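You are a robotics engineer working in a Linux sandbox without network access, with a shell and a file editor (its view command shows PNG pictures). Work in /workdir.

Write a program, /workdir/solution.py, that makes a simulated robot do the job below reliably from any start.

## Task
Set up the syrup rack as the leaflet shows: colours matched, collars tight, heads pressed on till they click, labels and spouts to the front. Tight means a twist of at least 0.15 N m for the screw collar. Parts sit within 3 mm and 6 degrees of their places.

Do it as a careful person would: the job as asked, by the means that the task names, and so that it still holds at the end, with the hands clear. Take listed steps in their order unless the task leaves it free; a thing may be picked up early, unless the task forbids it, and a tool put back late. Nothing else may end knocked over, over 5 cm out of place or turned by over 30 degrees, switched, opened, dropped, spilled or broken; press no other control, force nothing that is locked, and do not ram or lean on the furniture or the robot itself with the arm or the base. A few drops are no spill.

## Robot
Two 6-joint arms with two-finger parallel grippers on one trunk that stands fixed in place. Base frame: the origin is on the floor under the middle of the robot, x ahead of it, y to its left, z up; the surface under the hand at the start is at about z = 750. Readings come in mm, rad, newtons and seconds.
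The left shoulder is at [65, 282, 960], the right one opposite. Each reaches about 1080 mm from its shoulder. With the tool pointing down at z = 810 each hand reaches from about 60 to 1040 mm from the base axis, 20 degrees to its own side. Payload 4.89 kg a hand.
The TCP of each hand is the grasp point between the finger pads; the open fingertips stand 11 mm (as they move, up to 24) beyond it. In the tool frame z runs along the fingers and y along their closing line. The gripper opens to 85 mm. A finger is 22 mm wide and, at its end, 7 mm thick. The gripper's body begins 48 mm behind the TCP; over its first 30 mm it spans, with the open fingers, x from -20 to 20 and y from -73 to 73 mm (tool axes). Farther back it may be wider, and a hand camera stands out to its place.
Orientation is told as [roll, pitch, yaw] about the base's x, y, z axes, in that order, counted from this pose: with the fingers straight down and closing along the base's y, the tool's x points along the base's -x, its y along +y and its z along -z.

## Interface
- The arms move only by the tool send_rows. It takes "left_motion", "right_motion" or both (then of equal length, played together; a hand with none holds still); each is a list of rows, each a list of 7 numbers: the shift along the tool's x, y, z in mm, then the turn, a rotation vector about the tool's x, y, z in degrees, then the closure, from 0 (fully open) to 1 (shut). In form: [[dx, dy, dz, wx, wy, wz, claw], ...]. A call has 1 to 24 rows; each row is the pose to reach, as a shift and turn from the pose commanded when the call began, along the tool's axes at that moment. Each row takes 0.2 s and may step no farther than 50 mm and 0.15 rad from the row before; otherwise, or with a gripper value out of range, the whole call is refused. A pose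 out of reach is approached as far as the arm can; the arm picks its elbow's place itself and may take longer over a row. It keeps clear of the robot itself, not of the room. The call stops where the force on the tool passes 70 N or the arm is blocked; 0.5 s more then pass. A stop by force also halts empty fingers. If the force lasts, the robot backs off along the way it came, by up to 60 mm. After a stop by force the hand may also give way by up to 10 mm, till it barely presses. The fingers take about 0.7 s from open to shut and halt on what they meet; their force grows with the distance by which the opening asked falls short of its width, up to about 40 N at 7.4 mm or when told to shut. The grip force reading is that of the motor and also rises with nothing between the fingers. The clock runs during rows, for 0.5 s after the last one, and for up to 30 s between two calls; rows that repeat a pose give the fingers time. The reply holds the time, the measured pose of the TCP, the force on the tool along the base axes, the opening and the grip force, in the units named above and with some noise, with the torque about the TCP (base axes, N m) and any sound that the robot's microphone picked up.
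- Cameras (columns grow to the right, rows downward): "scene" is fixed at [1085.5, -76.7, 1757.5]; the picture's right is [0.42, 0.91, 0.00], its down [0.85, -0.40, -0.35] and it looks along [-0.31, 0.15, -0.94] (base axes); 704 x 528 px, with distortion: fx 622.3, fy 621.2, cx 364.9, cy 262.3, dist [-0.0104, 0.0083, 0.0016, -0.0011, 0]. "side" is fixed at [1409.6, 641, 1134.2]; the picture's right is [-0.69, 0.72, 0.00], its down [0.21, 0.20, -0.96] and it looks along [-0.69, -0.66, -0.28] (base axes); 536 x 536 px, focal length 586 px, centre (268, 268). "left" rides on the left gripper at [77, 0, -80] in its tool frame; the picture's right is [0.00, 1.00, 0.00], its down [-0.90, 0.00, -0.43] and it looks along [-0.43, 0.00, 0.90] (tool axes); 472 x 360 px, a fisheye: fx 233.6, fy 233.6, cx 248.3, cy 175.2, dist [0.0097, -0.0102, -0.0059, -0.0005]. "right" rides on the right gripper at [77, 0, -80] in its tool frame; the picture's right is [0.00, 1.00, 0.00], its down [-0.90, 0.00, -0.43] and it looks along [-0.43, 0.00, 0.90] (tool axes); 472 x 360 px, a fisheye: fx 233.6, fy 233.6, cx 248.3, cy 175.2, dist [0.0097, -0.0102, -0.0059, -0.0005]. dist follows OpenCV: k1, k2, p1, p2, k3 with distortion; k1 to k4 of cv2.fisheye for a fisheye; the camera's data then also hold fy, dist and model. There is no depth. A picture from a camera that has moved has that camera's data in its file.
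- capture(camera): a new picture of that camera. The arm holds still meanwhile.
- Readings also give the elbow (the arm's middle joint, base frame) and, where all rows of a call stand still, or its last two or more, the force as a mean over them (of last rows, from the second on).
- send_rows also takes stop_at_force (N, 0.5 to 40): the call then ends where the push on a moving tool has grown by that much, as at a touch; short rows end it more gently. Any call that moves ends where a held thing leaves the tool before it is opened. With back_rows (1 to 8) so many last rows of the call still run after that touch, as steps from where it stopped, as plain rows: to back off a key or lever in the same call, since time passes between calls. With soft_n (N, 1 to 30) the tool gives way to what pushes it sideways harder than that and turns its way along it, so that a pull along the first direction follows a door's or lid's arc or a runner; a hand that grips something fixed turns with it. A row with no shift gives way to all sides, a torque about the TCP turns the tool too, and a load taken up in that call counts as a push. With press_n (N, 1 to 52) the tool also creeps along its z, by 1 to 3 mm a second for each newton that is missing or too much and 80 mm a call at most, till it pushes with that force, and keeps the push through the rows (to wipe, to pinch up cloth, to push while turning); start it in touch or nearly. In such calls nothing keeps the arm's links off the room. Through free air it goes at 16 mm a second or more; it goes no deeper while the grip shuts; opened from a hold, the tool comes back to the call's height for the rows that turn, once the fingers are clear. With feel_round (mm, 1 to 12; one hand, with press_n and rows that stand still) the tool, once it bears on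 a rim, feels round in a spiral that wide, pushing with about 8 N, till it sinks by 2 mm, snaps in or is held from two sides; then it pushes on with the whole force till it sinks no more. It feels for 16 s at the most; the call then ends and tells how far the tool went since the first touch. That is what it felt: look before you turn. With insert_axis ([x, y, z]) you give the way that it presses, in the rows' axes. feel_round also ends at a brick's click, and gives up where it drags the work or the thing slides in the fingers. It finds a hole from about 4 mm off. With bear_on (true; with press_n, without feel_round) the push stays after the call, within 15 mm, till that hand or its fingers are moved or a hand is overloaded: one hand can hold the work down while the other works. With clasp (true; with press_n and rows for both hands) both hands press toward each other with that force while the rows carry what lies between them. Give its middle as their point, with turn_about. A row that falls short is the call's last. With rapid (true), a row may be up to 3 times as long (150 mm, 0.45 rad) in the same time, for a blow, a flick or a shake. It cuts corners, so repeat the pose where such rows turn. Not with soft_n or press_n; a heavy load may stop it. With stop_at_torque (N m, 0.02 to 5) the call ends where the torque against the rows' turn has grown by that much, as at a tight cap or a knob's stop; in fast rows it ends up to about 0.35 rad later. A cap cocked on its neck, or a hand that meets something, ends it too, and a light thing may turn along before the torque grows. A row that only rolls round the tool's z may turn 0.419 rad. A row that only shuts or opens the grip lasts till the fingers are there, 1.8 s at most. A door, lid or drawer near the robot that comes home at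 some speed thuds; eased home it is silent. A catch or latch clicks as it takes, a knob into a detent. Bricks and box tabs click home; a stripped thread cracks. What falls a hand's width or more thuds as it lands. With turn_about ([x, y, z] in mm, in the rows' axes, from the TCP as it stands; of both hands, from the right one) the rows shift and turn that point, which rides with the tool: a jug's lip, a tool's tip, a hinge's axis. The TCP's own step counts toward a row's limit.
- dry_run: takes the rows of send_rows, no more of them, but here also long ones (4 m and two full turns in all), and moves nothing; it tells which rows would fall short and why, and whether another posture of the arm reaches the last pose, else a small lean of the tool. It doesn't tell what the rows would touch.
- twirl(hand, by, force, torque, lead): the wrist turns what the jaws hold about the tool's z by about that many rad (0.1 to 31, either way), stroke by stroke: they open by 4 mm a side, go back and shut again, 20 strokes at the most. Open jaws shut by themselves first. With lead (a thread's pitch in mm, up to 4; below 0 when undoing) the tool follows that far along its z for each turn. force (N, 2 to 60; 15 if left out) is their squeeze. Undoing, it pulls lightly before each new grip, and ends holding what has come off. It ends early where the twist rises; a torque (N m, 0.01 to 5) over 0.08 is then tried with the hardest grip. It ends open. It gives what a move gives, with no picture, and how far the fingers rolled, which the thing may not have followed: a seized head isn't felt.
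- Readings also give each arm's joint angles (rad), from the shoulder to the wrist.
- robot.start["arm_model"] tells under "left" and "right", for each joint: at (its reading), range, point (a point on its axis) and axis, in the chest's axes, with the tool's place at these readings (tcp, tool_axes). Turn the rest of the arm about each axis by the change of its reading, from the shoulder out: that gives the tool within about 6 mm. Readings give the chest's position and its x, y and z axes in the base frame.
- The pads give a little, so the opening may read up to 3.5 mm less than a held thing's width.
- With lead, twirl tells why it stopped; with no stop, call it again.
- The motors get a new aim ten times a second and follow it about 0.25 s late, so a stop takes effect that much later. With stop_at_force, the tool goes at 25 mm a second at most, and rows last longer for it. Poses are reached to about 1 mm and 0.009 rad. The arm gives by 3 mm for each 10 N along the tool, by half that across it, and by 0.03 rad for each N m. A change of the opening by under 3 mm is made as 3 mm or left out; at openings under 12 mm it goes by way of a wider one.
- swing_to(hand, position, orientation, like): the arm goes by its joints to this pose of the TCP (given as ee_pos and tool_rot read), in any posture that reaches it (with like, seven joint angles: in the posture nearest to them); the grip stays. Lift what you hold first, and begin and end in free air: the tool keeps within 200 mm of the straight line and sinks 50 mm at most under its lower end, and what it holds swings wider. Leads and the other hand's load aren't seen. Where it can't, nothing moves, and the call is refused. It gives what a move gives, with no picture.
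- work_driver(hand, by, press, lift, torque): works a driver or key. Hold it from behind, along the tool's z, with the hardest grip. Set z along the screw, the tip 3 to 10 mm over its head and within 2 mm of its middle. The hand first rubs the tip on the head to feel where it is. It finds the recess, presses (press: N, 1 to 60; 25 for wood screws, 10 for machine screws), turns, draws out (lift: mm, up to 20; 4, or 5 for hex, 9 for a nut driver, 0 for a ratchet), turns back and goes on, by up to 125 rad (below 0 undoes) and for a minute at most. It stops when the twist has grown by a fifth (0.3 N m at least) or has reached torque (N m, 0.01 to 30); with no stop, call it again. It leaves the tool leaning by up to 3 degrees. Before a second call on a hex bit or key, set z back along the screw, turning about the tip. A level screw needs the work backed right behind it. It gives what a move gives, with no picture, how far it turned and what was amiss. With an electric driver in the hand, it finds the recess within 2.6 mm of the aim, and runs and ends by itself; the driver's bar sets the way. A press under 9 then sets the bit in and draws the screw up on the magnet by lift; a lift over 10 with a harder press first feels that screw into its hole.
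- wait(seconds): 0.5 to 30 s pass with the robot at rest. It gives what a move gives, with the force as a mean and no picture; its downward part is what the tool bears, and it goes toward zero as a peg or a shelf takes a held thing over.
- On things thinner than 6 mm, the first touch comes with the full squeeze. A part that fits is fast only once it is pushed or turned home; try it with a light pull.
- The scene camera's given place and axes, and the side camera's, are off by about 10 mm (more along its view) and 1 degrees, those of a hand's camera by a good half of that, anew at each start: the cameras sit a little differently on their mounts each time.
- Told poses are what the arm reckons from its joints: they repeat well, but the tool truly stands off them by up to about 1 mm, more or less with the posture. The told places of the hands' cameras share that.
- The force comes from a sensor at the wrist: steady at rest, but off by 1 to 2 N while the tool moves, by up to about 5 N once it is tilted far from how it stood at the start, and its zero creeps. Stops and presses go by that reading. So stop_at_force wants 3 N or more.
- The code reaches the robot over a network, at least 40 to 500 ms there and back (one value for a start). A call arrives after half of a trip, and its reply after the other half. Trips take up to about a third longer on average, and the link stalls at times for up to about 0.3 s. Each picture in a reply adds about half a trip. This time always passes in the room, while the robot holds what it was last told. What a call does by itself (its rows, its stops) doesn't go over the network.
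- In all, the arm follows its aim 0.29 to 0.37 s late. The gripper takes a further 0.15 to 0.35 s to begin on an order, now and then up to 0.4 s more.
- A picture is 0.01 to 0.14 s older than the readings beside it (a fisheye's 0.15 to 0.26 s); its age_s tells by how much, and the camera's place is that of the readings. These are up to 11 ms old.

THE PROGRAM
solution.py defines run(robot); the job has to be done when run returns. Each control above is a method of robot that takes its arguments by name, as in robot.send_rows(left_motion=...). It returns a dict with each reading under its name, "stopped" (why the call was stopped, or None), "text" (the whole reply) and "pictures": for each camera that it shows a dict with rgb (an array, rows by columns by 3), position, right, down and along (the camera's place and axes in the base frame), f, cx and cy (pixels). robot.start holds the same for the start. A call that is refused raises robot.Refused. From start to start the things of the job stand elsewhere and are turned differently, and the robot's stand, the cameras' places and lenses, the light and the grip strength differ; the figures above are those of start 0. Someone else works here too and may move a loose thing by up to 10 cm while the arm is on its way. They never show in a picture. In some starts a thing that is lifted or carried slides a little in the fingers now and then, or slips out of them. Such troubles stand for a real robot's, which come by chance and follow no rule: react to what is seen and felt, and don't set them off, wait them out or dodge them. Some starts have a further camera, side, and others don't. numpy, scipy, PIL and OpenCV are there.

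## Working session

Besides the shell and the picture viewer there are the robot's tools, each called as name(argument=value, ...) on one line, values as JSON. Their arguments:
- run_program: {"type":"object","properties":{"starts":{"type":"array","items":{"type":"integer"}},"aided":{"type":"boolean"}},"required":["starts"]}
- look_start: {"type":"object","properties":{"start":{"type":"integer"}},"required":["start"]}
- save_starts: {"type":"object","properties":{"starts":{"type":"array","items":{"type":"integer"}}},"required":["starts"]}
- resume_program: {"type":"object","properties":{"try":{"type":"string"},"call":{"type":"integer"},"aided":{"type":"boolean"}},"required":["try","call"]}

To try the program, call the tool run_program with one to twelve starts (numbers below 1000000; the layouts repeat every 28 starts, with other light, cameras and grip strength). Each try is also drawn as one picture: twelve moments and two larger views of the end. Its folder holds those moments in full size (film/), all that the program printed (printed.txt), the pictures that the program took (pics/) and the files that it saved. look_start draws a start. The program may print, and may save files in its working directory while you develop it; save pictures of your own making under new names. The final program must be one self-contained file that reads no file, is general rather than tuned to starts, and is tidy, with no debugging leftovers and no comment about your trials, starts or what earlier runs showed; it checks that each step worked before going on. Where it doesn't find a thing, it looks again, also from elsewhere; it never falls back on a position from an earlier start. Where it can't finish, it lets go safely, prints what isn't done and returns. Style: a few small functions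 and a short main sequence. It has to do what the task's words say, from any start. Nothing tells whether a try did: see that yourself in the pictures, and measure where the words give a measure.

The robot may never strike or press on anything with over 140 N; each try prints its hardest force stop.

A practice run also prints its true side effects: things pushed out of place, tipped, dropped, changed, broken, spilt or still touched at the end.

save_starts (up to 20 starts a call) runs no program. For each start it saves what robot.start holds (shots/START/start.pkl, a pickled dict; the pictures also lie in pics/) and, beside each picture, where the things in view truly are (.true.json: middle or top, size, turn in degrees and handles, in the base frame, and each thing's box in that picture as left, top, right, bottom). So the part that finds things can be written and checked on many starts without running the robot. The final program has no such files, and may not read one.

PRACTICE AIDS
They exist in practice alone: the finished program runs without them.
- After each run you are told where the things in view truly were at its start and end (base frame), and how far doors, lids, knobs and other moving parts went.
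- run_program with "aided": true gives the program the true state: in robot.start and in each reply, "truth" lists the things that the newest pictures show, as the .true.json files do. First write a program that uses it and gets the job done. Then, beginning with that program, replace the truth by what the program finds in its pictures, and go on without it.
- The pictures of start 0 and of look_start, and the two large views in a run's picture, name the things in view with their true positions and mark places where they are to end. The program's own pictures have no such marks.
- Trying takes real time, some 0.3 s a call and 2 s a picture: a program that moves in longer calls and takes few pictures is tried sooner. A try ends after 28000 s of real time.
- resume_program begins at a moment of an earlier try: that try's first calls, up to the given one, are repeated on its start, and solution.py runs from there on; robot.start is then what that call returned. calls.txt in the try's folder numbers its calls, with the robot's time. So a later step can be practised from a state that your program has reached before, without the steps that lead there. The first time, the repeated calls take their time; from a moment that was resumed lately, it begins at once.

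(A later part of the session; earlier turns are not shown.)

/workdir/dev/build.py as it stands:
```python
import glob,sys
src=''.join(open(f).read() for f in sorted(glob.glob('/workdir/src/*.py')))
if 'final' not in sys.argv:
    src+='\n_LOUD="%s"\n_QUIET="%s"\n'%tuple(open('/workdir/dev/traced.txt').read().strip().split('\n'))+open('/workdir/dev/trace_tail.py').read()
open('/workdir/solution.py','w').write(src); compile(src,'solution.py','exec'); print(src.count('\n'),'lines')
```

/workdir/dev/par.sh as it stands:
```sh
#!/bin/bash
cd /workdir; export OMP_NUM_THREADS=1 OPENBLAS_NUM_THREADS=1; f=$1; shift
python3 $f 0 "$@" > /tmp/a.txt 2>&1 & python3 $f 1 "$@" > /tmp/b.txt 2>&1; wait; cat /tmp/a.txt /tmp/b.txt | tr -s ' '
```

```bash
cd /workdir && wc -l src/*.py solution.py && python3 dev/build.py && (time dev/par.sh dev/dry.py) 2>&1 | tail -35
```

```text
    68 src/10_geometry.py
    87 src/20_camera.py
   134 src/30_shapes.py
    85 src/35_body.py
    71 src/40_calibration.py
   177 src/45_finding.py
   127 src/50_scene.py
   148 src/60_hand.py
   159 src/70_looking.py
   158 src/80_handling.py
   144 src/85_moves.py
   284 src/90_job.py
  1746 solution.py
  3388 total
1746 lines
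0 | 11s | rows | 2301 | rack | 72.0 | r:orange_flask 20>60 | r:rack 0>0 | l:cream_pump 10>10
2 | 10s | rows | 2115 | rack | 54.0 | r:rack 0>0
4 | 8s | rows | 2111 | rack | 51.0 | r:rack 0>0
6 | 8s | rows | 2161 | rack | 0.0 | l:orange_pump 10>10 | l:cream_head 10>10
8 | 9s | rows | 2182 | rack | 45.0 | r:rack 0>0
10 | 13s | rows | 2446 | rack | 116.0 | r:cream_flask 9>15 | r:green_flask 46>45 | l:rack 0>0 | r:orange_flask 15>15
12 | 11s | rows | 2388 | rack | 0.0 | r:cream_flask 45>45 | r:green_flask 46>45
14 | 14s | rows | 2463 | rack | 0.0 | r:cream_flask 32>45 | l:orange_flask 6>30 | r:green_flask 47>45
16 | 6s | rows | 2010 | rack | 0.0
20 | 8s | rows | 2132 | rack | 43.0 | r:rack 0>0 | l:cream_pump 10>10 | l:cream_head 20>20
22 | 11s | rows | 2480 | rack | 34.0 | r:orange_flask 46>45 | l:green_flask 31>30 | r:rack 0>0 | r:cream_flask 15>15 | l:green_head 20>20
25 | 9s | rows | 2340 | rack | 23.0 | r:orange_flask 45>45 | r:rack 0>0 | l:green_head 10>10
27 | 7s | rows | 2087 | rack | 0.0 | r:orange_flask 22>60
1 | 9s | rows | 2062 | rack | 0.0 | r:orange_flask 5>0
3 | 12s | rows | 2449 | rack | 40.0 | r:orange_flask 47>45 | r:green_flask 47>45 | r:rack 0>0 | l:cream_pump 10>10 | l:orange_pump 10>10 | l:green_head 10>10
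5 | 8s | rows | 2115 | rack | 0.0 | l:green_head 30>30
7 | 8s | rows | 2197 | rack | 45.0 | r:green_flask 46>45 | r:rack 0>0
9 | 6s | rows | 1992 | rack | 0.0
11 | 11s | rows | 2261 | rack | 0.0 | r:orange_flask 12>0 | r:green_flask 31>60 | l:cream_head 20>20
13 | 8s | rows | 2202 | rack | 23.0 | r:rack 0>0 | l:cream_pump 10>10 | l:green_head 10>10
15 | 9s | rows | 2159 | rack | 0.0 | r:cream_flask 37>30
19 | 6s | rows | 2134 | rack | 0.0 | r:green_flask 10>90 EDGE | l:green_head 20>20
21 | 9s | rows | 2278 | rack | 11.0 | r:green_flask 47>45 | r:rack 0>0 | l:cream_pump 10>10
23 | 12s | rows | 2429 | rack | 36.0 | r:cream_flask 21>75 EDGE | r:orange_flask 33>45 | r:rack 0>0
26 | 12s | rows | 2138 | rack | 36.0 | r:orange_flask 15>75 | r:rack 0>0 | l:cream_pump 10>10 | l:cream_head 10>10

real	2m6.338s
user	3m34.521s
sys	0m3.099s
```

```bash
cd /workdir && cat src/10_geometry.py src/20_camera.py src/30_shapes.py src/35_body.py
```

```text
import itertools

import cv2
import numpy as np
from scipy.spatial.distance import cdist
from scipy.spatial.transform import Rotation

# ---------------------------------------------------------------- poses (4 x 4, mm)

X, Y, Z = np.eye(3)
inv = np.linalg.inv


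def shift(x=0.0, y=0.0, z=0.0):
    pose = np.eye(4)
    pose[:3, 3] = x, y, z
    return pose


def turn(axis, degrees):
    return nudge(np.r_[0, 0, 0, np.radians(degrees) * axis])


def nudge(six):
    """The pose made of a shift and a rotation vector."""
    pose = shift(*six[:3])
    pose[:3, :3] = cv2.Rodrigues(np.array(six[3:], float))[0]
    return pose


def six_of(pose):
    return np.r_[pose[:3, 3], Rotation.from_matrix(pose[:3, :3]).as_rotvec()]


def apply(pose, points):
    return points @ np.swapaxes(pose[..., :3, :3], -1, -2) + pose[..., None, :3, 3]


def length(vectors):
    return np.linalg.norm(vectors, axis=-1)


def unit(vectors):
    return vectors / np.maximum(length(vectors), 1e-9)[..., None]


def dot(a, b):
    return (a * b).sum(-1)


def tilt_of(pose):
    return np.degrees(np.arccos(np.clip(pose[2, 2], -1, 1)))


def heading_of(pose):
    return np.degrees(np.arctan2(pose[1, 0], pose[0, 0]))


def grid(*axes):
    return np.stack(np.meshgrid(*axes, indexing="ij"), -1).reshape(-1, len(axes)).astype(float)


def circle(step):
    return range(0, 360, step)


DOWN = turn(Y, 180)
TABLE = 750.0

# ---------------------------------------------------------------- pictures

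# Ranges of log red/green, log green/blue and log brightness, each less that of the table's wood in the shade.
TINTS = {
    "wood": [((-0.08, 0.10), (-0.12, 0.2), (-0.8, 1.2))],
    "cream": [((-0.19, 0.0), (-0.43, -0.25), (-0.25, 2))],
    "orange": [((0.16, 0.5), (-0.25, 0.6), (-1.0, 1.2))],
    "green": [((-1.3, -0.38), (-0.45, 0.05), (-1.0, 1.2))],
    "dark": [((-0.34, -0.04), (-0.72, -0.33), (-4, -0.4)), ((-0.17, -0.02), (-0.48, -0.3), (-4, 0.4))],
    "pale": [((-0.3, 0.0), (-0.64, -0.3), (-0.25, 2))],
}


class View:
    """One picture of a hand's fisheye camera; the balls are the robot, which hides a part of it."""

    def __init__(self, picture, balls, error):
        self.rgb = np.ascontiguousarray(picture["rgb"])
        self.told = shift(*picture["position"])
        self.told[:3, :3] = np.array([picture["right"], picture["down"], picture["along"]]).T
        self.focal = np.array([picture["f"], picture.get("fy", picture["f"])])
        self.middle = np.array([picture["cx"], picture["cy"]])
        self.bend = np.float32([*picture["dist"][3::-1], 1])
        self.correct(error)
        self.open = self.open_part(*balls)
        self.smooth = cv2.GaussianBlur(self.rgb.astype(np.float32), (0, 0), 0.7)
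        self.burnt = np.clip((self.smooth.min(-1) - 225) / 20, 0, 1)
        red, green, blue = np.moveaxis(np.log(self.smooth + 6), -1, 0)
        hues = np.stack([red - green, green - blue, green], -1)
        self.hues, self.tints = hues - self.wood_hue(hues), {}

    def correct(self, error):
        self.pose = self.told @ nudge(error)
        self.eye = self.pose[:3, 3]

    def project(self, points):
        x, y, z = np.moveaxis(((points - self.eye) @ self.pose[:3, :3]).astype(np.float32), -1, 0)
        off = np.maximum(np.hypot(x, y), 1e-6)
        angle = np.minimum(np.arctan2(off, z), 1.4)
        gain = angle * np.polyval(self.bend, angle * angle) / off
        return np.stack([x * gain, y * gain], -1) * self.focal + self.middle

    def sample(self, image, pixels):
        flat = np.asarray(pixels, np.float32).reshape(-1, 2)
        padded = np.pad(flat, ((0, 512 - len(flat) % 512), (0, 0))).reshape(-1, 512, 2)
        values = cv2.remap(image, padded, None, cv2.INTER_LINEAR, borderMode=cv2.BORDER_REPLICATE)
        return values.reshape(-1, *image.shape[2:])[:len(flat)].reshape(*pixels.shape[:-1], *image.shape[2:])

    def open_part(self, middles, radii):
        rows, columns = self.rgb.shape[:2]
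        mask = np.zeros((rows, columns), np.uint8)
        cv2.circle(mask, self.middle.astype(int), int(self.focal[0]), 1, -1)
        ranges = length(middles - self.eye)
        for pixel, radius, away in zip(self.project(middles), radii, ranges):
            if away > 1.5 * radius and np.abs(pixel).max() < 2000:
                cv2.circle(mask, pixel.astype(int), int(3 + 1.1 * self.focal[0] * np.arcsin(radius / away)), 0, -1)
        return cv2.rectangle(mask, (0, 0), (columns - 1, rows - 1), 0, 6)

    def shows(self, pixels):
        return self.sample(self.open, pixels) > 0

    def pixel_size(self, points):
        return length(points - self.eye) / self.focal[0]

    def wood_hue(self, hues):
        """The colour of the table's wood in the shade, which is the yardstick for all others."""
        pixels = self.project(grid(np.arange(450, 950, 6), np.arange(-600, 600, 6), [TABLE]))
        found = self.sample(hues, pixels[self.shows(pixels)])
        found = found[(np.abs(found[:, 0] - 0.06) < 0.13) & (np.abs(found[:, 1] - 0.44) < 0.16) & (found[:, 2] > 3.6)]
        if len(found) < 30:
            return np.float32([0.06, 0.4, 4.8])
        return np.median(found[found[:, 2] < np.percentile(found[:, 2], 15) + 0.35], 0)

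    def tint(self, name):
        """For each pixel, from 0 to 1, how well it goes with that colour."""
        if name not in self.tints:
            low, high = np.moveaxis(np.float32(TINTS[name]), -1, 0)[:, :, None, None]
            beyond = np.maximum(np.maximum(low - self.hues, self.hues - high), 0) / np.float32([0.05, 0.05, 0.2])
            self.tints[name] = np.exp(-dot(beyond, beyond).min(0) / 2)
        return self.tints[name]

    def change(self, these, those, cream=False):
        """The squared difference of colours, in just visible steps; cream has to be brighter or yellower than its ground."""
        change = (self.sample(self.hues, these) - self.sample(self.hues, those)) / np.float32([0.04, 0.05, 0.05])
        wrong_way = cream & (change[..., 2] < 0) & (change[..., 1] < 1.5)
        return np.where(wrong_way, 0.02 * dot(change, change) + 0.1 * dot(change[..., :2], change[..., :2]), dot(change, change))

# ---------------------------------------------------------------- the things and their shapes

COLOURS = ("cream", "orange", "green")
POCKETS = dict(zip(COLOURS, (-72.0, 0.0, 72.0)))
IN_POCKET = 59  # the height of a flask's middle over that of the rack
SEATS = {"pump": 79, "collar": 65, "head": 112}  # and of the other parts over that of the flask


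class Part:
    """A prism with rounded corners (a cylinder by default); without height it is a mark on a face."""

    def __init__(self, width, depth, low, high, radius=None, at=np.eye(4), pale=False):
        self.half = np.array([width, depth, high - low]) / 2
        self.radius = width / 2 if radius is None else radius
        self.at, self.pale, self.solid = at @ shift(z=(low + high) / 2), pale, high > low

    def outline(self, step):
        """Corners of the polygon that stands for the cross-section."""
        angles = np.radians(grid(np.arange(4) * 90, np.linspace(0, 90, 7 if self.radius > 6 else 3)))
        quarter, angle = angles[:, 0] + np.pi / 4, angles.sum(1)
        corners = (np.sign(np.c_[np.cos(quarter), np.sin(quarter)]) * (self.half[:2] - self.radius)
                   + self.radius * np.c_[np.cos(angle), np.sin(angle)])
        return np.concatenate([np.linspace(a, b, int(np.ceil(length(b - a) / step - 1e-6)), endpoint=False)
                               for a, b in zip(corners, np.roll(corners, -1, 0))])

    def edges(self, step):
        """Short pieces of edge: rows of middle, run and the normals of the two faces that meet there."""
        corners = np.pad(self.outline(step), ((0, 0), (0, 1)))
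        runs = np.roll(corners, -1, 0) - corners
        sides, ups, top = unit(np.cross(runs, Z)), np.tile(Z, (len(runs), 1)), self.half[2]
        pieces = [(corners + runs / 2 + top * Z, runs, sides, ups)]
        if self.solid:
            count = int(np.ceil(2 * top / step))
            pieces.append((corners + runs / 2 - top * Z, runs, sides, -ups))
            pieces += [(corners + top * ((2 * k + 1) / count - 1) * Z, ups * 2 * top / count, sides, np.roll(sides, 1, 0))
                       for k in range(count)]
        rows = np.concatenate([np.stack(piece, 1) for piece in pieces])
        rows = rows[dot(rows[:, 2], rows[:, 3]) < 0.9999] @ self.at[:3, :3].T
        rows[:, 0] += self.at[:3, 3]
        return rows

    def balls(self):
        """Balls (x, y, z, radius) that roughly fill the part."""
        radius = max(self.half.min(), 4)
        spans = np.maximum(self.half - radius, 0)
        middles = grid(*[np.linspace(-span, span, 1 + int(np.ceil(span / radius))) for span in spans])
        return np.c_[apply(self.at, middles), np.full(len(middles), radius)]

    def gap(self, points):
        """Signed distance from points in the part's own frame."""
        over = np.abs(points) - self.half
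        flat = over[..., :2] + self.radius
        side = length(np.maximum(flat, 0)) + np.minimum(flat.max(-1), 0) - self.radius
        return np.hypot(np.maximum(side, 0), np.maximum(over[..., 2], 0)) + np.minimum(np.maximum(side, over[..., 2]), 0)


class Shape:
    """Parts, with heights on the axis at which the thing shows its colour, and a radius (mm) that lies outside it there."""

    def __init__(self, step, cores, girth, *parts):
        self.cores, self.girth = np.outer(cores, Z), girth
        self.solids = [part for part in parts if part.solid]
        edges = [part.edges(step) for part in parts]
        self.edges = np.concatenate(edges)
        counts = [len(rows) for rows in edges]
        self.marks = np.repeat([not part.solid for part in parts], counts)
        self.pale = np.repeat([part.pale for part in parts], counts)
        self.size = length(self.edges[:, 0]).max()
        self.balls = np.concatenate([part.balls() for part in self.solids])

    def outline(self, poses, eye, every=1):
        """The pieces of edge that the eye has in outline: which pose, which piece, place, outward way, length."""
        middles, _, sides, ups = np.moveaxis(self.edges, 1, 0)
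        eyes = ((eye - poses[:, :3, 3])[:, None] @ poses[:, :3, :3])[:, 0]
        first, second = eyes @ sides.T - dot(middles, sides), eyes @ ups.T - dot(middles, ups)
        shown = np.where(self.marks, second > 0.35 * length(eyes)[:, None], first * second < 0)
        which, piece = (indices[::every] for indices in np.nonzero(shown))
        across = np.cross(self.edges[piece, 1], unit(eyes[which] - middles[piece]))
        outward = unit(across) * np.sign(dot(across, np.where(self.marks[:, None], -sides, sides + ups)[piece]))[:, None]
        turned = np.stack([middles[piece], outward], 1) @ np.swapaxes(poses[which, :3, :3], 1, 2)
        return which, piece, turned[:, 0] + poses[which, :3, 3], turned[:, 1], length(across)


SHAPES = {
    "rack": Shape(12, [10], 70, Part(229, 85, -17.5, 18, 5),
                  *[Part(52.5, 52.5, 18, 18, 1, shift(x)) for x in POCKETS.values()]),
    "flask": Shape(9, [-42, 42], 42, Part(49.5, 49.5, -68.7, 41.5, 6), Part(25.5, 25.5, 41.5, 69), Part(18.3, 18.3, 69, 69)),
    "pump": Shape(5, [0], 16, Part(7, 7, 9.5, 32), Part(15.5, 15.5, -8, 9.5), Part(26, 26, -10, -8, pale=True),
                  Part(15.5, 15.5, -49, -10, pale=True), Part(5, 5, -128, -49, pale=True)),
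    "collar": Shape(5, [0], 25, Part(34.3, 34.3, -10, 9.5), Part(16.4, 16.4, 9.5, 9.5)),
    "head": Shape(4, [7], 18, Part(24.5, 24.5, 4, 12), Part(18, 18, -12.5, 4), Part(6.5, 29, 6, 12, 1, shift(y=-25))),
    "board": Shape(16, [0], 170, Part(250, 230, -6, 0, 12), Part(41, 210, 119, 122, 3, shift(-85)),
                   *[Part(30, 5, 0, 119, 1, shift(-85, y)) for y in (-101, 101)]),
    "leaflet": Shape(30, [0], 260, Part(300, 420, -3, 0, 1, turn(Y, 60))),
}


class Thing:
    def __init__(self, kind, colour, pose=None):
        self.kind, self.colour, self.shape, self.pose = kind, colour, SHAPES[kind], pose
        self.sure = self.vouched = self.fell = False  # seen there; seen there again after a doubt; dropped since
        self.home = self.fast = False  # in its place in the rack; screwed or snapped on
        self.faces_known = kind not in ("flask", "rack")
        self.missed_at = []

    def __str__(self):
        return self.kind if self.colour in ("pale", "dark") else f"{self.colour} {self.kind}"

    @property
    def place(self):
        return self.pose[:3, 3]

    def at(self, pose):
        return Thing(self.kind, self.colour, pose)

    def gap(self, points):
        """The distance from each point to the thing; exact only near by."""
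        gaps = length(points - self.place) - self.shape.size
        near = gaps < 90
        if near.any():
            gaps[near] = np.min([part.gap(apply(inv(self.pose @ part.at), points[near])) for part in self.shape.solids], 0)
        return gaps

    def hides(self, points, eye):
        """Which points lie behind this thing, seen from the eye."""
        hidden = np.zeros(len(points), bool)
        for part in self.shape.solids:
            into = inv(self.pose @ part.at)
            starts, half = apply(into, points), part.half - [0.3 * part.radius + 0.2] * np.array([1, 1, 0]) - 0.2
            ways = apply(into, eye[None]) - starts + 1e-9
            a, b = (-half - starts) / ways, (half - starts) / ways
            hidden |= np.maximum(np.minimum(a, b).max(1), 0) < np.minimum(np.maximum(a, b).min(1), 1)
        return hidden

# ---------------------------------------------------------------- the arms' joints and bulk

SIDES = {"right": np.array([1, 1, 1]), "left": np.array([1, -1, 1])}  # the left arm is the right one's mirror image
ARM_BASE = np.array([60, -420, 960])
UPPER_ARM, FOREARM, WRIST_ASIDE, WRIST, TOOL = 425, 392, 134, 100, 242
JOINT_RANGE = np.array([(-2.8, 2.8), (-1.5, 1.85), (0.16, 2.7), (-1.05, 4.6), (0.4, 2.75), (-2.95, 2.95)])


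def outward_and_aside(heading):
    cos, sin = np.cos(heading), np.sin(heading)
    return cos * X + sin * Y, cos * Y - sin * X


def forward(side, joints):
    """The tool's pose, and a chain of points from the elbow to the wrist."""
    heading, shoulder, elbow, first, second, roll = np.moveaxis(joints[..., None], -2, 0)
    out, aside = outward_and_aside(heading)
    bend = ARM_BASE + UPPER_ARM * (np.sin(shoulder) * out + np.cos(shoulder) * Z)
    end = bend + FOREARM * (np.sin(shoulder + elbow) * out + np.cos(shoulder + elbow) * Z)
    link = np.cos(shoulder + elbow - first) * out - np.sin(shoulder + elbow - first) * Z
    wrist = end + WRIST_ASIDE * aside + WRIST * link
    z = np.cos(second) * aside + np.sin(second) * np.cross(aside, link)
    x = -np.cos(roll) * link - np.sin(roll) * np.cross(z, link)
    x, z, place = (vector * SIDES[side] for vector in (x, z, wrist + TOOL * z))
    pose = np.tile(np.eye(4), (*joints.shape[:-1], 1, 1))
    pose[..., :3, :] = np.stack([x, np.cross(z, x), z, place], -1)
    chain = [bend + share * (end - bend) for share in np.linspace(0, 1, 7)]
    chain += [end + WRIST_ASIDE / 2 * aside, end + WRIST_ASIDE * aside, wrist]
    return pose, np.stack(chain, -2) * SIDES[side]


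def backward(side, pose):
    """The joint angles for a pose of the tool, elbow up; nan where it is out of reach."""
    x, _, z, place = np.moveaxis(pose[..., :3, :] * SIDES[side][:, None], -1, 0)
    wrist = place - TOOL * z - ARM_BASE
    with np.errstate(invalid="ignore"):
        heading = np.arctan2(wrist[..., 1], wrist[..., 0]) - np.arcsin(WRIST_ASIDE / length(wrist[..., :2]))
        out, aside = outward_and_aside(heading[..., None])
        link = unit(np.cross(z, aside))
        end = wrist - WRIST * link - WRIST_ASIDE * aside
        elbow = np.arccos((dot(end, end) - UPPER_ARM ** 2 - FOREARM ** 2) / (2 * UPPER_ARM * FOREARM))
    shoulder = (np.arctan2(dot(end, out), end[..., 2])
                - np.arctan2(FOREARM * np.sin(elbow), UPPER_ARM + FOREARM * np.cos(elbow)))
    first = shoulder + elbow - np.arctan2(-link[..., 2], dot(link, out))
    roll = np.arctan2(dot(np.cross(x, link), z), -dot(link, x))
    return np.stack([heading, shoulder, elbow, first, np.arccos(np.clip(dot(z, aside), -1, 1)), roll], -1)


def joint_room(joints):
    """How far (rad) the nearest joint is from the end of its range; negative where the pose can't be had."""
    return np.nan_to_num(np.minimum(joints - JOINT_RANGE[:, 0], JOINT_RANGE[:, 1] - joints).min(-1), nan=-1)


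def finger_balls(opening):
    """Balls (x, y, z, radius in the tool's frame) that fill the fingers and their links."""
    half = opening / 2
    tip = np.sqrt(57.5 ** 2 - (half - 5.7) ** 2) - 33
    balls = [(x, half + 4, tip - back, 4) for x in (-7, 0, 7) for back in (4, 11, 18, 25, 32)]
    for x in (-6, 6):
        balls += [(x, half + 9, tip - 43, 9), (x, half + 21, tip - 51, 10), (x, half / 2 + 40, tip / 2 - 62, 13),
                  (x * 1.5, half / 2 + 11, tip / 2 - 58, 11), (x, 55 + half / 8, -64 - half / 2, 15)]
    return np.concatenate([balls, np.array(balls) * [1, -1, 1, 1]])


PALM_BALLS = np.array([(0, y, -68, 20) for y in (-24, 0, 24)] + [(0, 0, z, 44) for z in (-115, -145, -175, -205)])
CAMERA_BALLS = np.array([(77, -14, -90, 26), (77, 14, -90, 26), (50, 0, -112, 26)])


def body_balls(side, joints, opening, extra=CAMERA_BALLS):
    """Middles and radii of balls that fill the arm from the elbow on."""
    pose, chain = forward(side, joints)
    hand = np.concatenate([finger_balls(opening), PALM_BALLS, extra])
    return np.concatenate([apply(pose, hand[:, :3]), chain], -2), np.r_[hand[:, 3], np.full(chain.shape[-2], 62)]


def tool_pose(side, reply):
    pose = shift(*reply[side + "_ee_pos"])
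    pose[:3, :3] = Rotation.from_euler("xyz", reply[side + "_tool_rot"]).as_matrix()
    return pose @ DOWN


def robot_balls(reply):
    both = [body_balls(side, backward(side, tool_pose(side, reply)), reply[side + "_gripper_width"]) for side in SIDES]
    return [np.concatenate(column) for column in zip(*both)]
```

```bash
cd /workdir && cat src/40_calibration.py src/45_finding.py src/50_scene.py
```

```text
# ---------------------------------------------------------------- calibration on the grain of the table top

CELL = 1.5
MAP_X, MAP_Y = np.arange(380, 1040, CELL), np.arange(-750, 750, CELL)
MAP = grid(MAP_X, MAP_Y, [TABLE]).reshape(len(MAP_X), len(MAP_Y), 3)


def grain_map(view):
    """The view's fine pattern laid out on the table's plane, and where that is bare wood seen from near by."""
    pixels = view.project(MAP)
    grain = np.log(view.sample(view.rgb[..., 1].astype(np.float32), pixels) + 10)
    grain = cv2.GaussianBlur(grain, (0, 0), 1.2) - cv2.GaussianBlur(grain, (0, 0), 5)
    grain /= np.sqrt(cv2.GaussianBlur(grain * grain, (0, 0), 5) + 1e-4)
    good = view.shows(pixels) & (view.pixel_size(MAP) < 2.65) & (view.sample(view.tint("wood"), pixels) > 0.1)
    return grain, cv2.erode(good.astype(np.uint8), np.ones((33, 33))) > 0


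def match_patch(first, second, u, v, reach, size=14):
    """How far a patch of one map lies off in the other, and the weight matrix of that; None if unsure."""
    wide = size + reach
    scores = cv2.matchTemplate(second[u - wide:u + wide + 1, v - wide:v + wide + 1],
                               first[u - size:u + size + 1, v - size:v + size + 1], cv2.TM_CCOEFF_NORMED)
    m, n = np.unravel_index(scores.argmax(), scores.shape)
    if scores[m, n] < 0.7 or min(m, n) == 0 or max(m, n) == 2 * reach:
        return None
    w = scores[m - 1:m + 2, n - 1:n + 2]
    slope, mixed = np.array([w[2, 1] - w[0, 1], w[1, 2] - w[1, 0]]) / 2, (w[0, 2] + w[2, 0] - w[2, 2] - w[0, 0]) / 4
    bend = np.array([[2 * w[1, 1] - w[2, 1] - w[0, 1], mixed], [mixed, 2 * w[1, 1] - w[1, 2] - w[1, 0]]])
    if np.linalg.eigvalsh(bend)[0] < 0.015:
        return None
    return CELL * (np.array([m, n]) - reach + np.linalg.solve(bend, slope)), np.linalg.cholesky(bend / 0.1).T


def grain_matches(views, reach):
    """Pairs of views with the rays (in their cameras' axes) that meet the same spot of wood."""
    maps, found = [grain_map(view) for view in views], []
    spots = grid(range(40, len(MAP_X) - 40, 16), range(40, len(MAP_Y) - 40, 16)).astype(int)
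    for pair in itertools.combinations(range(len(views)), 2):
        (first, good), (second, also) = maps[pair[0]], maps[pair[1]]
        for u, v in spots[(good & also)[tuple(spots.T)]]:
            match = match_patch(first, second, u, v, reach)
            if match:
                ends = MAP[u, v], MAP[u, v] + [*match[0], 0]
                found.append((pair, [(end - views[k].eye) @ views[k].pose[:3, :3] for k, end in zip(pair, ends)], match[1]))
    return [np.array(column) for column in zip(*found)]


def calibrate(views):
    """How a hand's camera sits off its told place: the error that makes its views agree on the table's grain."""
    told = np.array([view.told for view in views])
    spread = np.r_[[8] * 3, [0.012] * 3, 0.5, [0.2] * 3 * len(views)]  # the camera, the table's height, each view

    def misfit(x):
        poses = told @ nudge(x[:6])
        eyes, ways = (poses[:, :3, 3] + x[7:].reshape(-1, 3))[pairs], (poses[pairs, :3, :3] @ rays[..., None])[..., 0]
        spots = eyes + ways * ((TABLE + x[6] - eyes[..., 2]) / ways[..., 2])[..., None]
        return (weights @ (spots[:, 0] - spots[:, 1])[:, :2, None]).ravel()

    x = np.zeros(len(spread))
    for reach, scales in ((24, (8, 4, 4, 1.5, 1.5, 1.5, 0.5, 0.5)), (8, (1.5, 1, 0.5)), (3, (0.4, 0.4, 0.4))):
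        pairs, rays, weights = grain_matches(views, reach)
        for scale in scales:
            off = misfit(x)
            slopes = np.array([misfit(x + step) - off for step in np.diag(spread * 1e-3)]).T * 1e3
            trust = np.repeat((1 + (length(off.reshape(-1, 2)) / scale) ** 2) ** -2, 2) / (2 * scale) ** 2
            x -= spread * np.linalg.solve(slopes.T @ (slopes * trust[:, None]) + np.eye(len(x)),
                                          slopes.T @ (trust * off) + x / spread)
        for view in views:
            view.correct(x[:6])
    return x[:6]

# ---------------------------------------------------------------- finding things by their outlines

FREE = np.array([20, 20, 20, 0.4, 0.4, 0.4])  # how far a fit may shift (mm) and turn (rad) a thing, by base axis
STANDING = np.array([20, 20, 0.02, 1e-4, 1e-4, 0.4])


def hidden(points, view, things):
    return np.any([np.zeros(len(points), bool)] + [thing.hides(points, view.eye) for thing in things], 0)


def showing(thing, points, views):
    """The views that have any of these places in sight, and near enough to show the thing's shape."""
    return [view for view in views
            if (view.shows(view.project(points)) & (view.pixel_size(points) < thing.shape.girth / 6)).any()]


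def own_colour(thing, view, pixels, piece):
    own = view.sample(view.tint(thing.colour), pixels)
    pale = thing.shape.pale[piece]
    if pale.any():
        own[pale] = view.sample(view.tint("pale"), pixels[pale])
    return own


def evidence(thing, poses, views, others, slack=0.0, every=1):
    """For each pose: how much of the thing's outline the views show, to within the slack (mm), and how much they could."""
    total, weight = np.zeros(len(poses)), np.full(len(poses), 0.3 * thing.shape.size)
    for view in showing(thing, apply(poses[::50], thing.shape.edges[::7, 0]).reshape(-1, 3), views):
        which, piece, points, outward, spans = thing.shape.outline(poses, view.eye, every)
        if len(poses) == 1:
            clear = ~hidden(points, view, [thing.at(poses[0])] + others)
        else:
            clear = ~hidden(poses[:, :3, 3], view, others)[which]
        size = view.pixel_size(points)
        step = outward * np.maximum(slack, 1.5 * size)[:, None]
        inner, outer = view.project(points - step), view.project(points + step)
        counts = every * spans / np.maximum(size, 1) ** 2 * (clear & view.shows(inner) & view.shows(outer))
        middle, along = (inner + outer) / 2, (inner - outer)[:, ::-1] * [0.5, -0.5]
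        own, across = own_colour(thing, view, inner, piece), view.change(inner, outer, str(thing) == "cream head")
        plain = across / (1 + across + 2 * view.change(middle + along, middle - along))
        blind = own * (1 - plain) * view.sample(view.burnt, inner) * view.sample(view.burnt, outer)
        total += np.bincount(which, counts * own * plain, len(poses))
        weight += np.bincount(which, counts * (1 - 0.7 * blind), len(poses))
    return total, weight


def rate(things, views, others):
    """From 0 to 1: how well the views show these things where they are taken to be."""
    total, weight = np.sum([evidence(thing, thing.pose[None], views, [*others, *[o for o in things if o is not thing]])
                            for thing in things], (0, 2))
    return total / weight


def find_edges(thing, view, others, reach):
    """For the pieces of the outline: place, outward way, how far out (mm) the picture has an edge, and weight."""
    _, piece, points, outward, spans = thing.shape.outline(thing.pose[None], view.eye)
    pixels, size = view.project(points), view.pixel_size(points)
    keep = view.shows(pixels) & ~hidden(points, view, others)
    piece, points, outward, spans, pixels, size = (a[keep] for a in (piece, points, outward, spans, pixels, size))
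    reach = np.hypot(reach / size, 1.0)[:, None]
    steps = np.arange(-(np.ceil(4 * reach.max(initial=1)) + 5), np.ceil(4 * reach.max(initial=1)) + 6) / 2
    lines = pixels[:, None] + steps[:, None] * (view.project(points + outward * size[:, None]) - pixels)[:, None]
    colours, own = view.sample(view.smooth, lines), own_colour(thing, view, lines, piece)
    change = colours[:, 5:-3] - colours[:, 3:-5]
    sharp = length(change - 0.5 * change.mean(-1, keepdims=True))
    contrast = sharp / (20 + colours[:, 4:-4].mean(-1))
    peaks = (sharp >= np.roll(sharp, 1, 1)) & (sharp > np.roll(sharp, -1, 1))
    peaks[:, [0, -1]] = False
    merit = peaks * contrast / (contrast + 0.08) * (0.15 + own[:, :-8]) * (1 - 0.4 * own[:, 8:])
    best, rows = np.clip((merit * np.exp(-(steps[4:-4] / reach) ** 2 / 2)).argmax(1), 1, len(steps) - 10), np.arange(len(points))
    before, at, after = (sharp[rows, best + k] for k in (-1, 0, 1))
    offsets = steps[4:-4][best] + np.clip((after - before) / (4 * np.maximum(2 * at - before - after, 1e-6)), -0.25, 0.25)
    return points, outward, offsets * size, size, merit[rows, best] * spans / size


def fit(thing, pose, views, others, freedom, reach=4.0, axes=np.eye(3), riders=()):
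    """The pose near the given one at which the outline, with that of its riders, lies best on the pictures' edges."""
    views = showing(thing, apply(pose, thing.shape.edges[::7, 0]), views)
    moved, centre, both, motion = np.zeros(6), shift(*pose[:3, 3]), np.kron(np.eye(2), axes), np.eye(4)
    for share in (1, 1, 0.7, 0.5, 0.3, 0.2, 0.1, 0.1) if views else ():
        group = [member.at(motion @ member.pose) for member in (thing.at(pose), *riders)]
        points, outward, offsets, size, weights = map(np.concatenate, zip(*[
            find_edges(member, view, group + others, reach * share) for view in views for member in group]))
        slopes = np.c_[outward, np.cross(points - group[0].place, outward)] @ both * freedom
        doubt, step = np.hypot(0.6 * size, reach * share / 2), np.zeros(6)
        for _ in range(4):
            trust = 0.2 * weights / (doubt ** 2 + (offsets - slopes @ step) ** 2)
            step = np.linalg.solve(slopes.T @ (slopes * trust[:, None]) + np.eye(6),
                                   slopes.T @ (trust * offsets) - moved / freedom)
        moved += step * freedom
        motion = centre @ nudge(both @ moved) @ inv(centre)
    return motion @ pose


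def stands_out(thing, points, views, others):
    """In what share of the views that see them these points have the thing's colour, and other colours around."""
    total, count = np.zeros(len(points)), np.full(len(points), 0.3)
    ring = np.array([turn(Z, angle)[:2, 0] for angle in circle(60)])
    for view in views:
        pixels = view.project(points)
        seen = np.flatnonzero(view.shows(pixels))
        seen = seen[~hidden(points[seen], view, others)]
        around = pixels[seen, None] + ring * (thing.shape.girth / view.pixel_size(points[seen]))[:, None, None]
        change = view.change(pixels[seen, None], around, str(thing) == "cream head")
        total[seen] += view.sample(view.tint(thing.colour), pixels[seen]) * (change / (3 + change)).mean(1)
        count[seen] += 1
    return total / count


def in_pocket(pose, rack):
    return rack.kind == "rack" and length(apply(rack.pose, grid(list(POCKETS.values()), [0], [IN_POCKET])) - pose[:3, 3]).min() < 6


def has_room(thing, pose, others):
    others = [other for other in others if not in_pocket(pose, other)]
    points = apply(pose, thing.shape.edges[:, 0])
    inside = np.any([points[:, 2] < TABLE - 6] + [other.gap(points) < -1 for other in others], 0)
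    return (inside.mean() < 0.1 and all(length(pose[:3, 3] - place) > 10 for place in thing.missed_at)
            and all(other.gap(pose[None, :3, 3])[0] > 0.3 * thing.shape.girth for other in others))


def spread_out(poses, scores, apart, count):
    """Indices of the best poses, no two of them alike."""
    chosen = []
    for k in np.argsort(-scores)[:600]:
        if len(chosen) < count and all(length(poses[k, :3, 3] - poses[j, :3, 3]) > apart
                                       or length(poses[k, :3, 2] - poses[j, :3, 2]) > 0.6 for j in chosen):
            chosen.append(k)
    return chosen


def search(thing, rests, spots, views, others, step, freedom):
    """The best pose and its rating, out of each way of resting at each spot (x, y, height of the support)."""
    cores = apply(rests, thing.shape.cores).reshape(-1, 3)
    rests = np.repeat(rests, len(thing.shape.cores), 0)
    heights, level = np.unique(np.round(cores[:, 2] / step) * step, return_inverse=True)
    shares = np.array([stands_out(thing, spots + height * Z, views, others) for height in heights])[level]
    rest, spot = np.unravel_index(np.argsort(-shares, axis=None)[:8000], shares.shape)
    keep = shares[rest, spot] >= 0.4 * shares.max()
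    poses = rests[rest[keep]]
    poses[:, :3, 3] += spots[spot[keep]] - cores[rest[keep]] * (X + Y)
    scores = np.concatenate([np.divide(*evidence(thing, some, views, others, 0.7 * step, 3))
                             for some in np.array_split(poses, len(poses) // 2000 + 1)])
    fits = [fit(thing, poses[k], views, others, freedom, step) for k in spread_out(poses, scores, 1.5 * step, 5)]
    ratings = [rate([thing.at(pose)], views, others) * has_room(thing, pose, others) for pose in fits]
    return fits[np.argmax(ratings)], max(ratings)


def resting(shape, turns):
    """Those turns, each lifted so that the shape just touches the level zero."""
    return np.array([shift(z=-apply(pose, shape.edges[:, 0])[:, 2].min()) @ pose for pose in turns])


def label_sign(view, pose, others):
    """How surely (1) or surely not (-1) the front face of a flask at this pose bears two lines of print on paper."""
    points = apply(pose, grid(np.arange(-10, 11, 4), [-25.2], np.arange(-4, 5, 2), [17, 9, 2, -4, -12]) @ np.eye(3)[[0, 1, 2, 2]])
    pixels = view.project(points).reshape(6, 5, 5, 2)
    above, first, between, second, below = view.sample(view.hues, pixels)[..., 2].mean(0).T
    lines = np.min([above - first, 2 * (between - first), below - second], 0).max()
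    paper = view.sample(view.tint("pale"), pixels).mean((0, 1)).min()
    return np.clip(min(lines / 0.018, paper / 0.3) - 1, -1, 1) * face_on(view, pose, points, others)


def plates_sign(view, pose, others):
    """How surely (1) or surely not (-1) the front of a rack at this pose bears the coloured name plates."""
    points = [apply(pose, grid(POCKETS[colour] + np.arange(-20, 21, 10), [-43], [-5, 5])) for colour in ("orange", "green")]
    orange, green = (view.sample(view.hues, view.project(some))[:, 0].mean() for some in points)
    return np.clip((orange - green) / 0.2 - 1, -1, 1) * face_on(view, pose, np.concatenate(points), others)


def face_on(view, pose, points, others):
    """From 0 to 1: how well the view shows these points of a front face."""
    if not view.shows(view.project(points)).all() or hidden(points, view, others).mean() > 0.15:
        return 0.0
    facing = -dot(unit(view.eye - points.mean(0)), pose[:3, 1])
    return np.clip((facing - 0.15) / view.pixel_size(points).mean() * 7 - 0.3, 0, 1)

# ---------------------------------------------------------------- what stands where

REGION = (420, 1020), (-640, 640)
STAND_HOLES = grid([-85], [-72, 0, 72], [4])  # in the board's frame: where the tips of the pumps hang
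HINT, SEEN, CLEAR, PLAIN = 0.2, 0.33, 0.47, 0.6  # rising ratings: worth a look, seen, clearly the thing, no better pose
MAT = 6  # the height of the draining boards
GROUND = grid(*[np.arange(*span, 5) for span in REGION], [TABLE]).reshape(np.ptp(REGION[0]) // 5, -1, 3)


def turns(headings, tilts=(0,), rolls=(0,)):
    return [turn(Z, a) @ turn(Y, b) @ turn(Z, c) for a, b, c in itertools.product(headings, tilts, rolls)]


STANDS = {"leaflet": turns(range(-30, 31, 6)), "board": turns(range(-30, 31, 6)), "rack": turns(range(0, 180, 8)),
          "flask": turns(range(0, 90, 15)), "pump": turns([0]), "collar": turns([0]), "head": turns(circle(15))}
FALLEN = {"flask": turns(circle(15), (90, 72), (0, 45)) + turns(circle(20), (15, 35, 55), (0, 45)),
          "pump": turns(circle(4), [85]), "collar": turns([0], (0, 180)) + turns(circle(15), [90]),
          "head": turns(circle(15), (0, 180)) + turns(circle(15), [84], (13, 167)) + turns(circle(15), [31], [90])}
SMALL = ("pump", "collar", "head")
STEPS = {"leaflet": 20, "board": 14, "rack": 10, "flask": 10, "pump": 3, "collar": 4, "head": 3.5}


def upright(thing):
    return tilt_of(thing.pose) < 3


class Scene:
    def __init__(self):
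        self.leaflet, self.board, self.rack = Thing("leaflet", "pale"), Thing("board", "pale"), Thing("rack", "dark")
        self.flasks, self.pumps, self.heads = ({colour: Thing(kind, colour) for colour in COLOURS[::-1]}
                                               for kind in ("flask", "pump", "head"))
        self.collars = {colour: Thing("collar", "dark") for colour in COLOURS[::-1]}
        self.things = [self.leaflet, self.board, self.rack]
        for group in (self.flasks, self.pumps, self.collars, self.heads):
            self.things += group.values()
        self.room = None

    def besides(self, *these):
        return [thing for thing in self.things if thing.pose is not None and thing not in these]

    def stack(self, colour):
        """What has been put together in that colour's pocket, from the flask up."""
        return [group[colour] for group in (self.flasks, self.pumps, self.collars, self.heads) if group[colour].home]

    def riders(self):
        return [part for colour in COLOURS for part in self.stack(colour)]

    def searches(self, thing, anywhere):
        """Where and how the thing may rest, the likelier ways first: turns, spots and the freedom of a fit."""
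        step, stands = STEPS[thing.kind], STANDS[thing.kind]
        table = grid(*[np.arange(*span, step) for span in REGION], [TABLE])
        if thing.kind not in SMALL:
            yield stands, table, FREE if thing.kind == "flask" else STANDING
        elif self.board.pose is not None:
            spots = STAND_HOLES if thing.kind == "pump" else grid(np.arange(-60, 126, step), np.arange(-115, 116, step), [0])
            yield stands, apply(self.board.pose, spots), STANDING
        if thing.kind == "flask" or (thing.kind in SMALL and anywhere):
            yield FALLEN[thing.kind], table + MAT / 2 * Z * (thing.kind in SMALL), FREE

    def locate(self, thing, views, anywhere=False, near=None, avoid=()):
        """The pose at which the views show the thing best, and how well."""
        carried = self.riders() if thing is self.rack else []
        others, best, rating = self.besides(thing, *carried), None, 0
        if thing.pose is not None and not avoid:
            best = fit(thing, thing.pose, views, others + carried, STANDING if upright(thing) and not thing.fell else FREE)
            rating = rate([thing.at(best)], views, others + carried)
        for ways, spots, freedom in self.searches(thing, anywhere):
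            for place in avoid:
                spots = spots[length((spots - place)[:, :2]) > 30]
            if near is not None:
                spots = spots[length((spots - near)[:, :2]) < 35 + thing.shape.girth]
            if len(spots) and (rating < PLAIN or thing.fell):
                pose, merit = search(thing, resting(thing.shape, ways), spots, views, others, STEPS[thing.kind], freedom)
                merit *= 0.65 if thing.kind in SMALL and anywhere and self.other_thing_at(pose[:3, 3]) else 1
                best, rating = (pose, merit) if merit > rating + 0.02 else (best, rating)
        return best, rating

    def adopt(self, thing, pose, views):
        """Takes the thing to be there from now on; what stands nearly upright on the table is set quite so."""
        carried = self.riders() if thing is self.rack else []
        stand = resting(thing.shape, turns([heading_of(pose)]))[0]
        support = min((TABLE, TABLE + MAT), key=lambda height: abs(pose[2, 3] - stand[2, 3] - height))
        if tilt_of(pose) < {"rack": 2, "flask": 4, "collar": 10, "head": 10}.get(thing.kind, -1) and pose[2, 3] - stand[2, 3] < TABLE + 14:
            pose = fit(thing, shift(*pose[:2, 3], support) @ stand, views, self.besides(thing), STANDING)
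        if carried and dot(pose[:3, 0], thing.pose[:3, 0]) < 0:
            pose = pose @ turn(Z, 180)
        for part in carried:
            part.pose = pose @ inv(thing.pose) @ part.pose
        thing.vouched = thing.pose is not None and length(pose[:3, 3] - thing.place) < 4
        thing.pose, thing.sure, thing.fell = pose, True, False
        thing.faces_known = bool(carried) or thing.kind not in ("flask", "rack")

    def find(self, thing, views):
        pose, rating = self.locate(thing, views)
        if rating > SEEN:
            self.adopt(thing, pose, views)
        return rating

    def find_front(self, thing, views):
        """Turns the pose of a flask or the rack so that its front is the side with the label or the name plates."""
        sign, poses = (label_sign, turns(circle(90))) if thing.kind == "flask" else (plates_sign, turns(circle(180)))
        votes = [sum(sign(view, thing.pose @ pose, self.besides(thing)) for view in views) for pose in poses]
        thing.pose = thing.pose @ poses[np.argmax(votes)]
        thing.faces_known = max(votes) - sorted(votes)[-2] > 0.6 and max(votes) > -0.3

    def map_room(self, views):
        """For each spot of the table, how far it is to anything but bare wood and the things that are known."""
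        spots = GROUND.reshape(-1, 3)
        wood, count = np.zeros(len(spots)), np.zeros(len(spots))
        for view in views:
            pixels = view.project(spots)
            seen = view.shows(pixels) & (view.pixel_size(spots) < 3) & ~hidden(spots + 2 * Z, view, self.besides())
            wood, count = wood + seen * view.sample(view.tint("wood"), pixels), count + seen
        under = np.any([thing.gap(spots + 10 * Z) < 8 for thing in (self.rack, *self.flasks.values())
                        if thing.pose is not None and thing.place[2] < TABLE + 60], 0)
        bare = ((wood > 0.3 * count) | under).reshape(GROUND.shape[:2]).astype(np.uint8)
        bare = cv2.morphologyEx(bare, cv2.MORPH_CLOSE, np.ones((3, 3)))
        self.room = 5 * cv2.distanceTransform(np.pad(bare, 1), cv2.DIST_L2, 5)[1:-1, 1:-1]

    def other_thing_at(self, place):
        """Whether something that has no part in the job stood at this place from the start."""
        return self.room_at(place) == 0 and (self.board.pose is None or self.board.gap(place[None])[0] > 25)

    def room_at(self, points):
        cells = np.clip(np.round((points - GROUND[0, 0])[..., :2] / 5).astype(int), 0, np.array(self.room.shape) - 1)
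        return self.room[cells[..., 0], cells[..., 1]]
```

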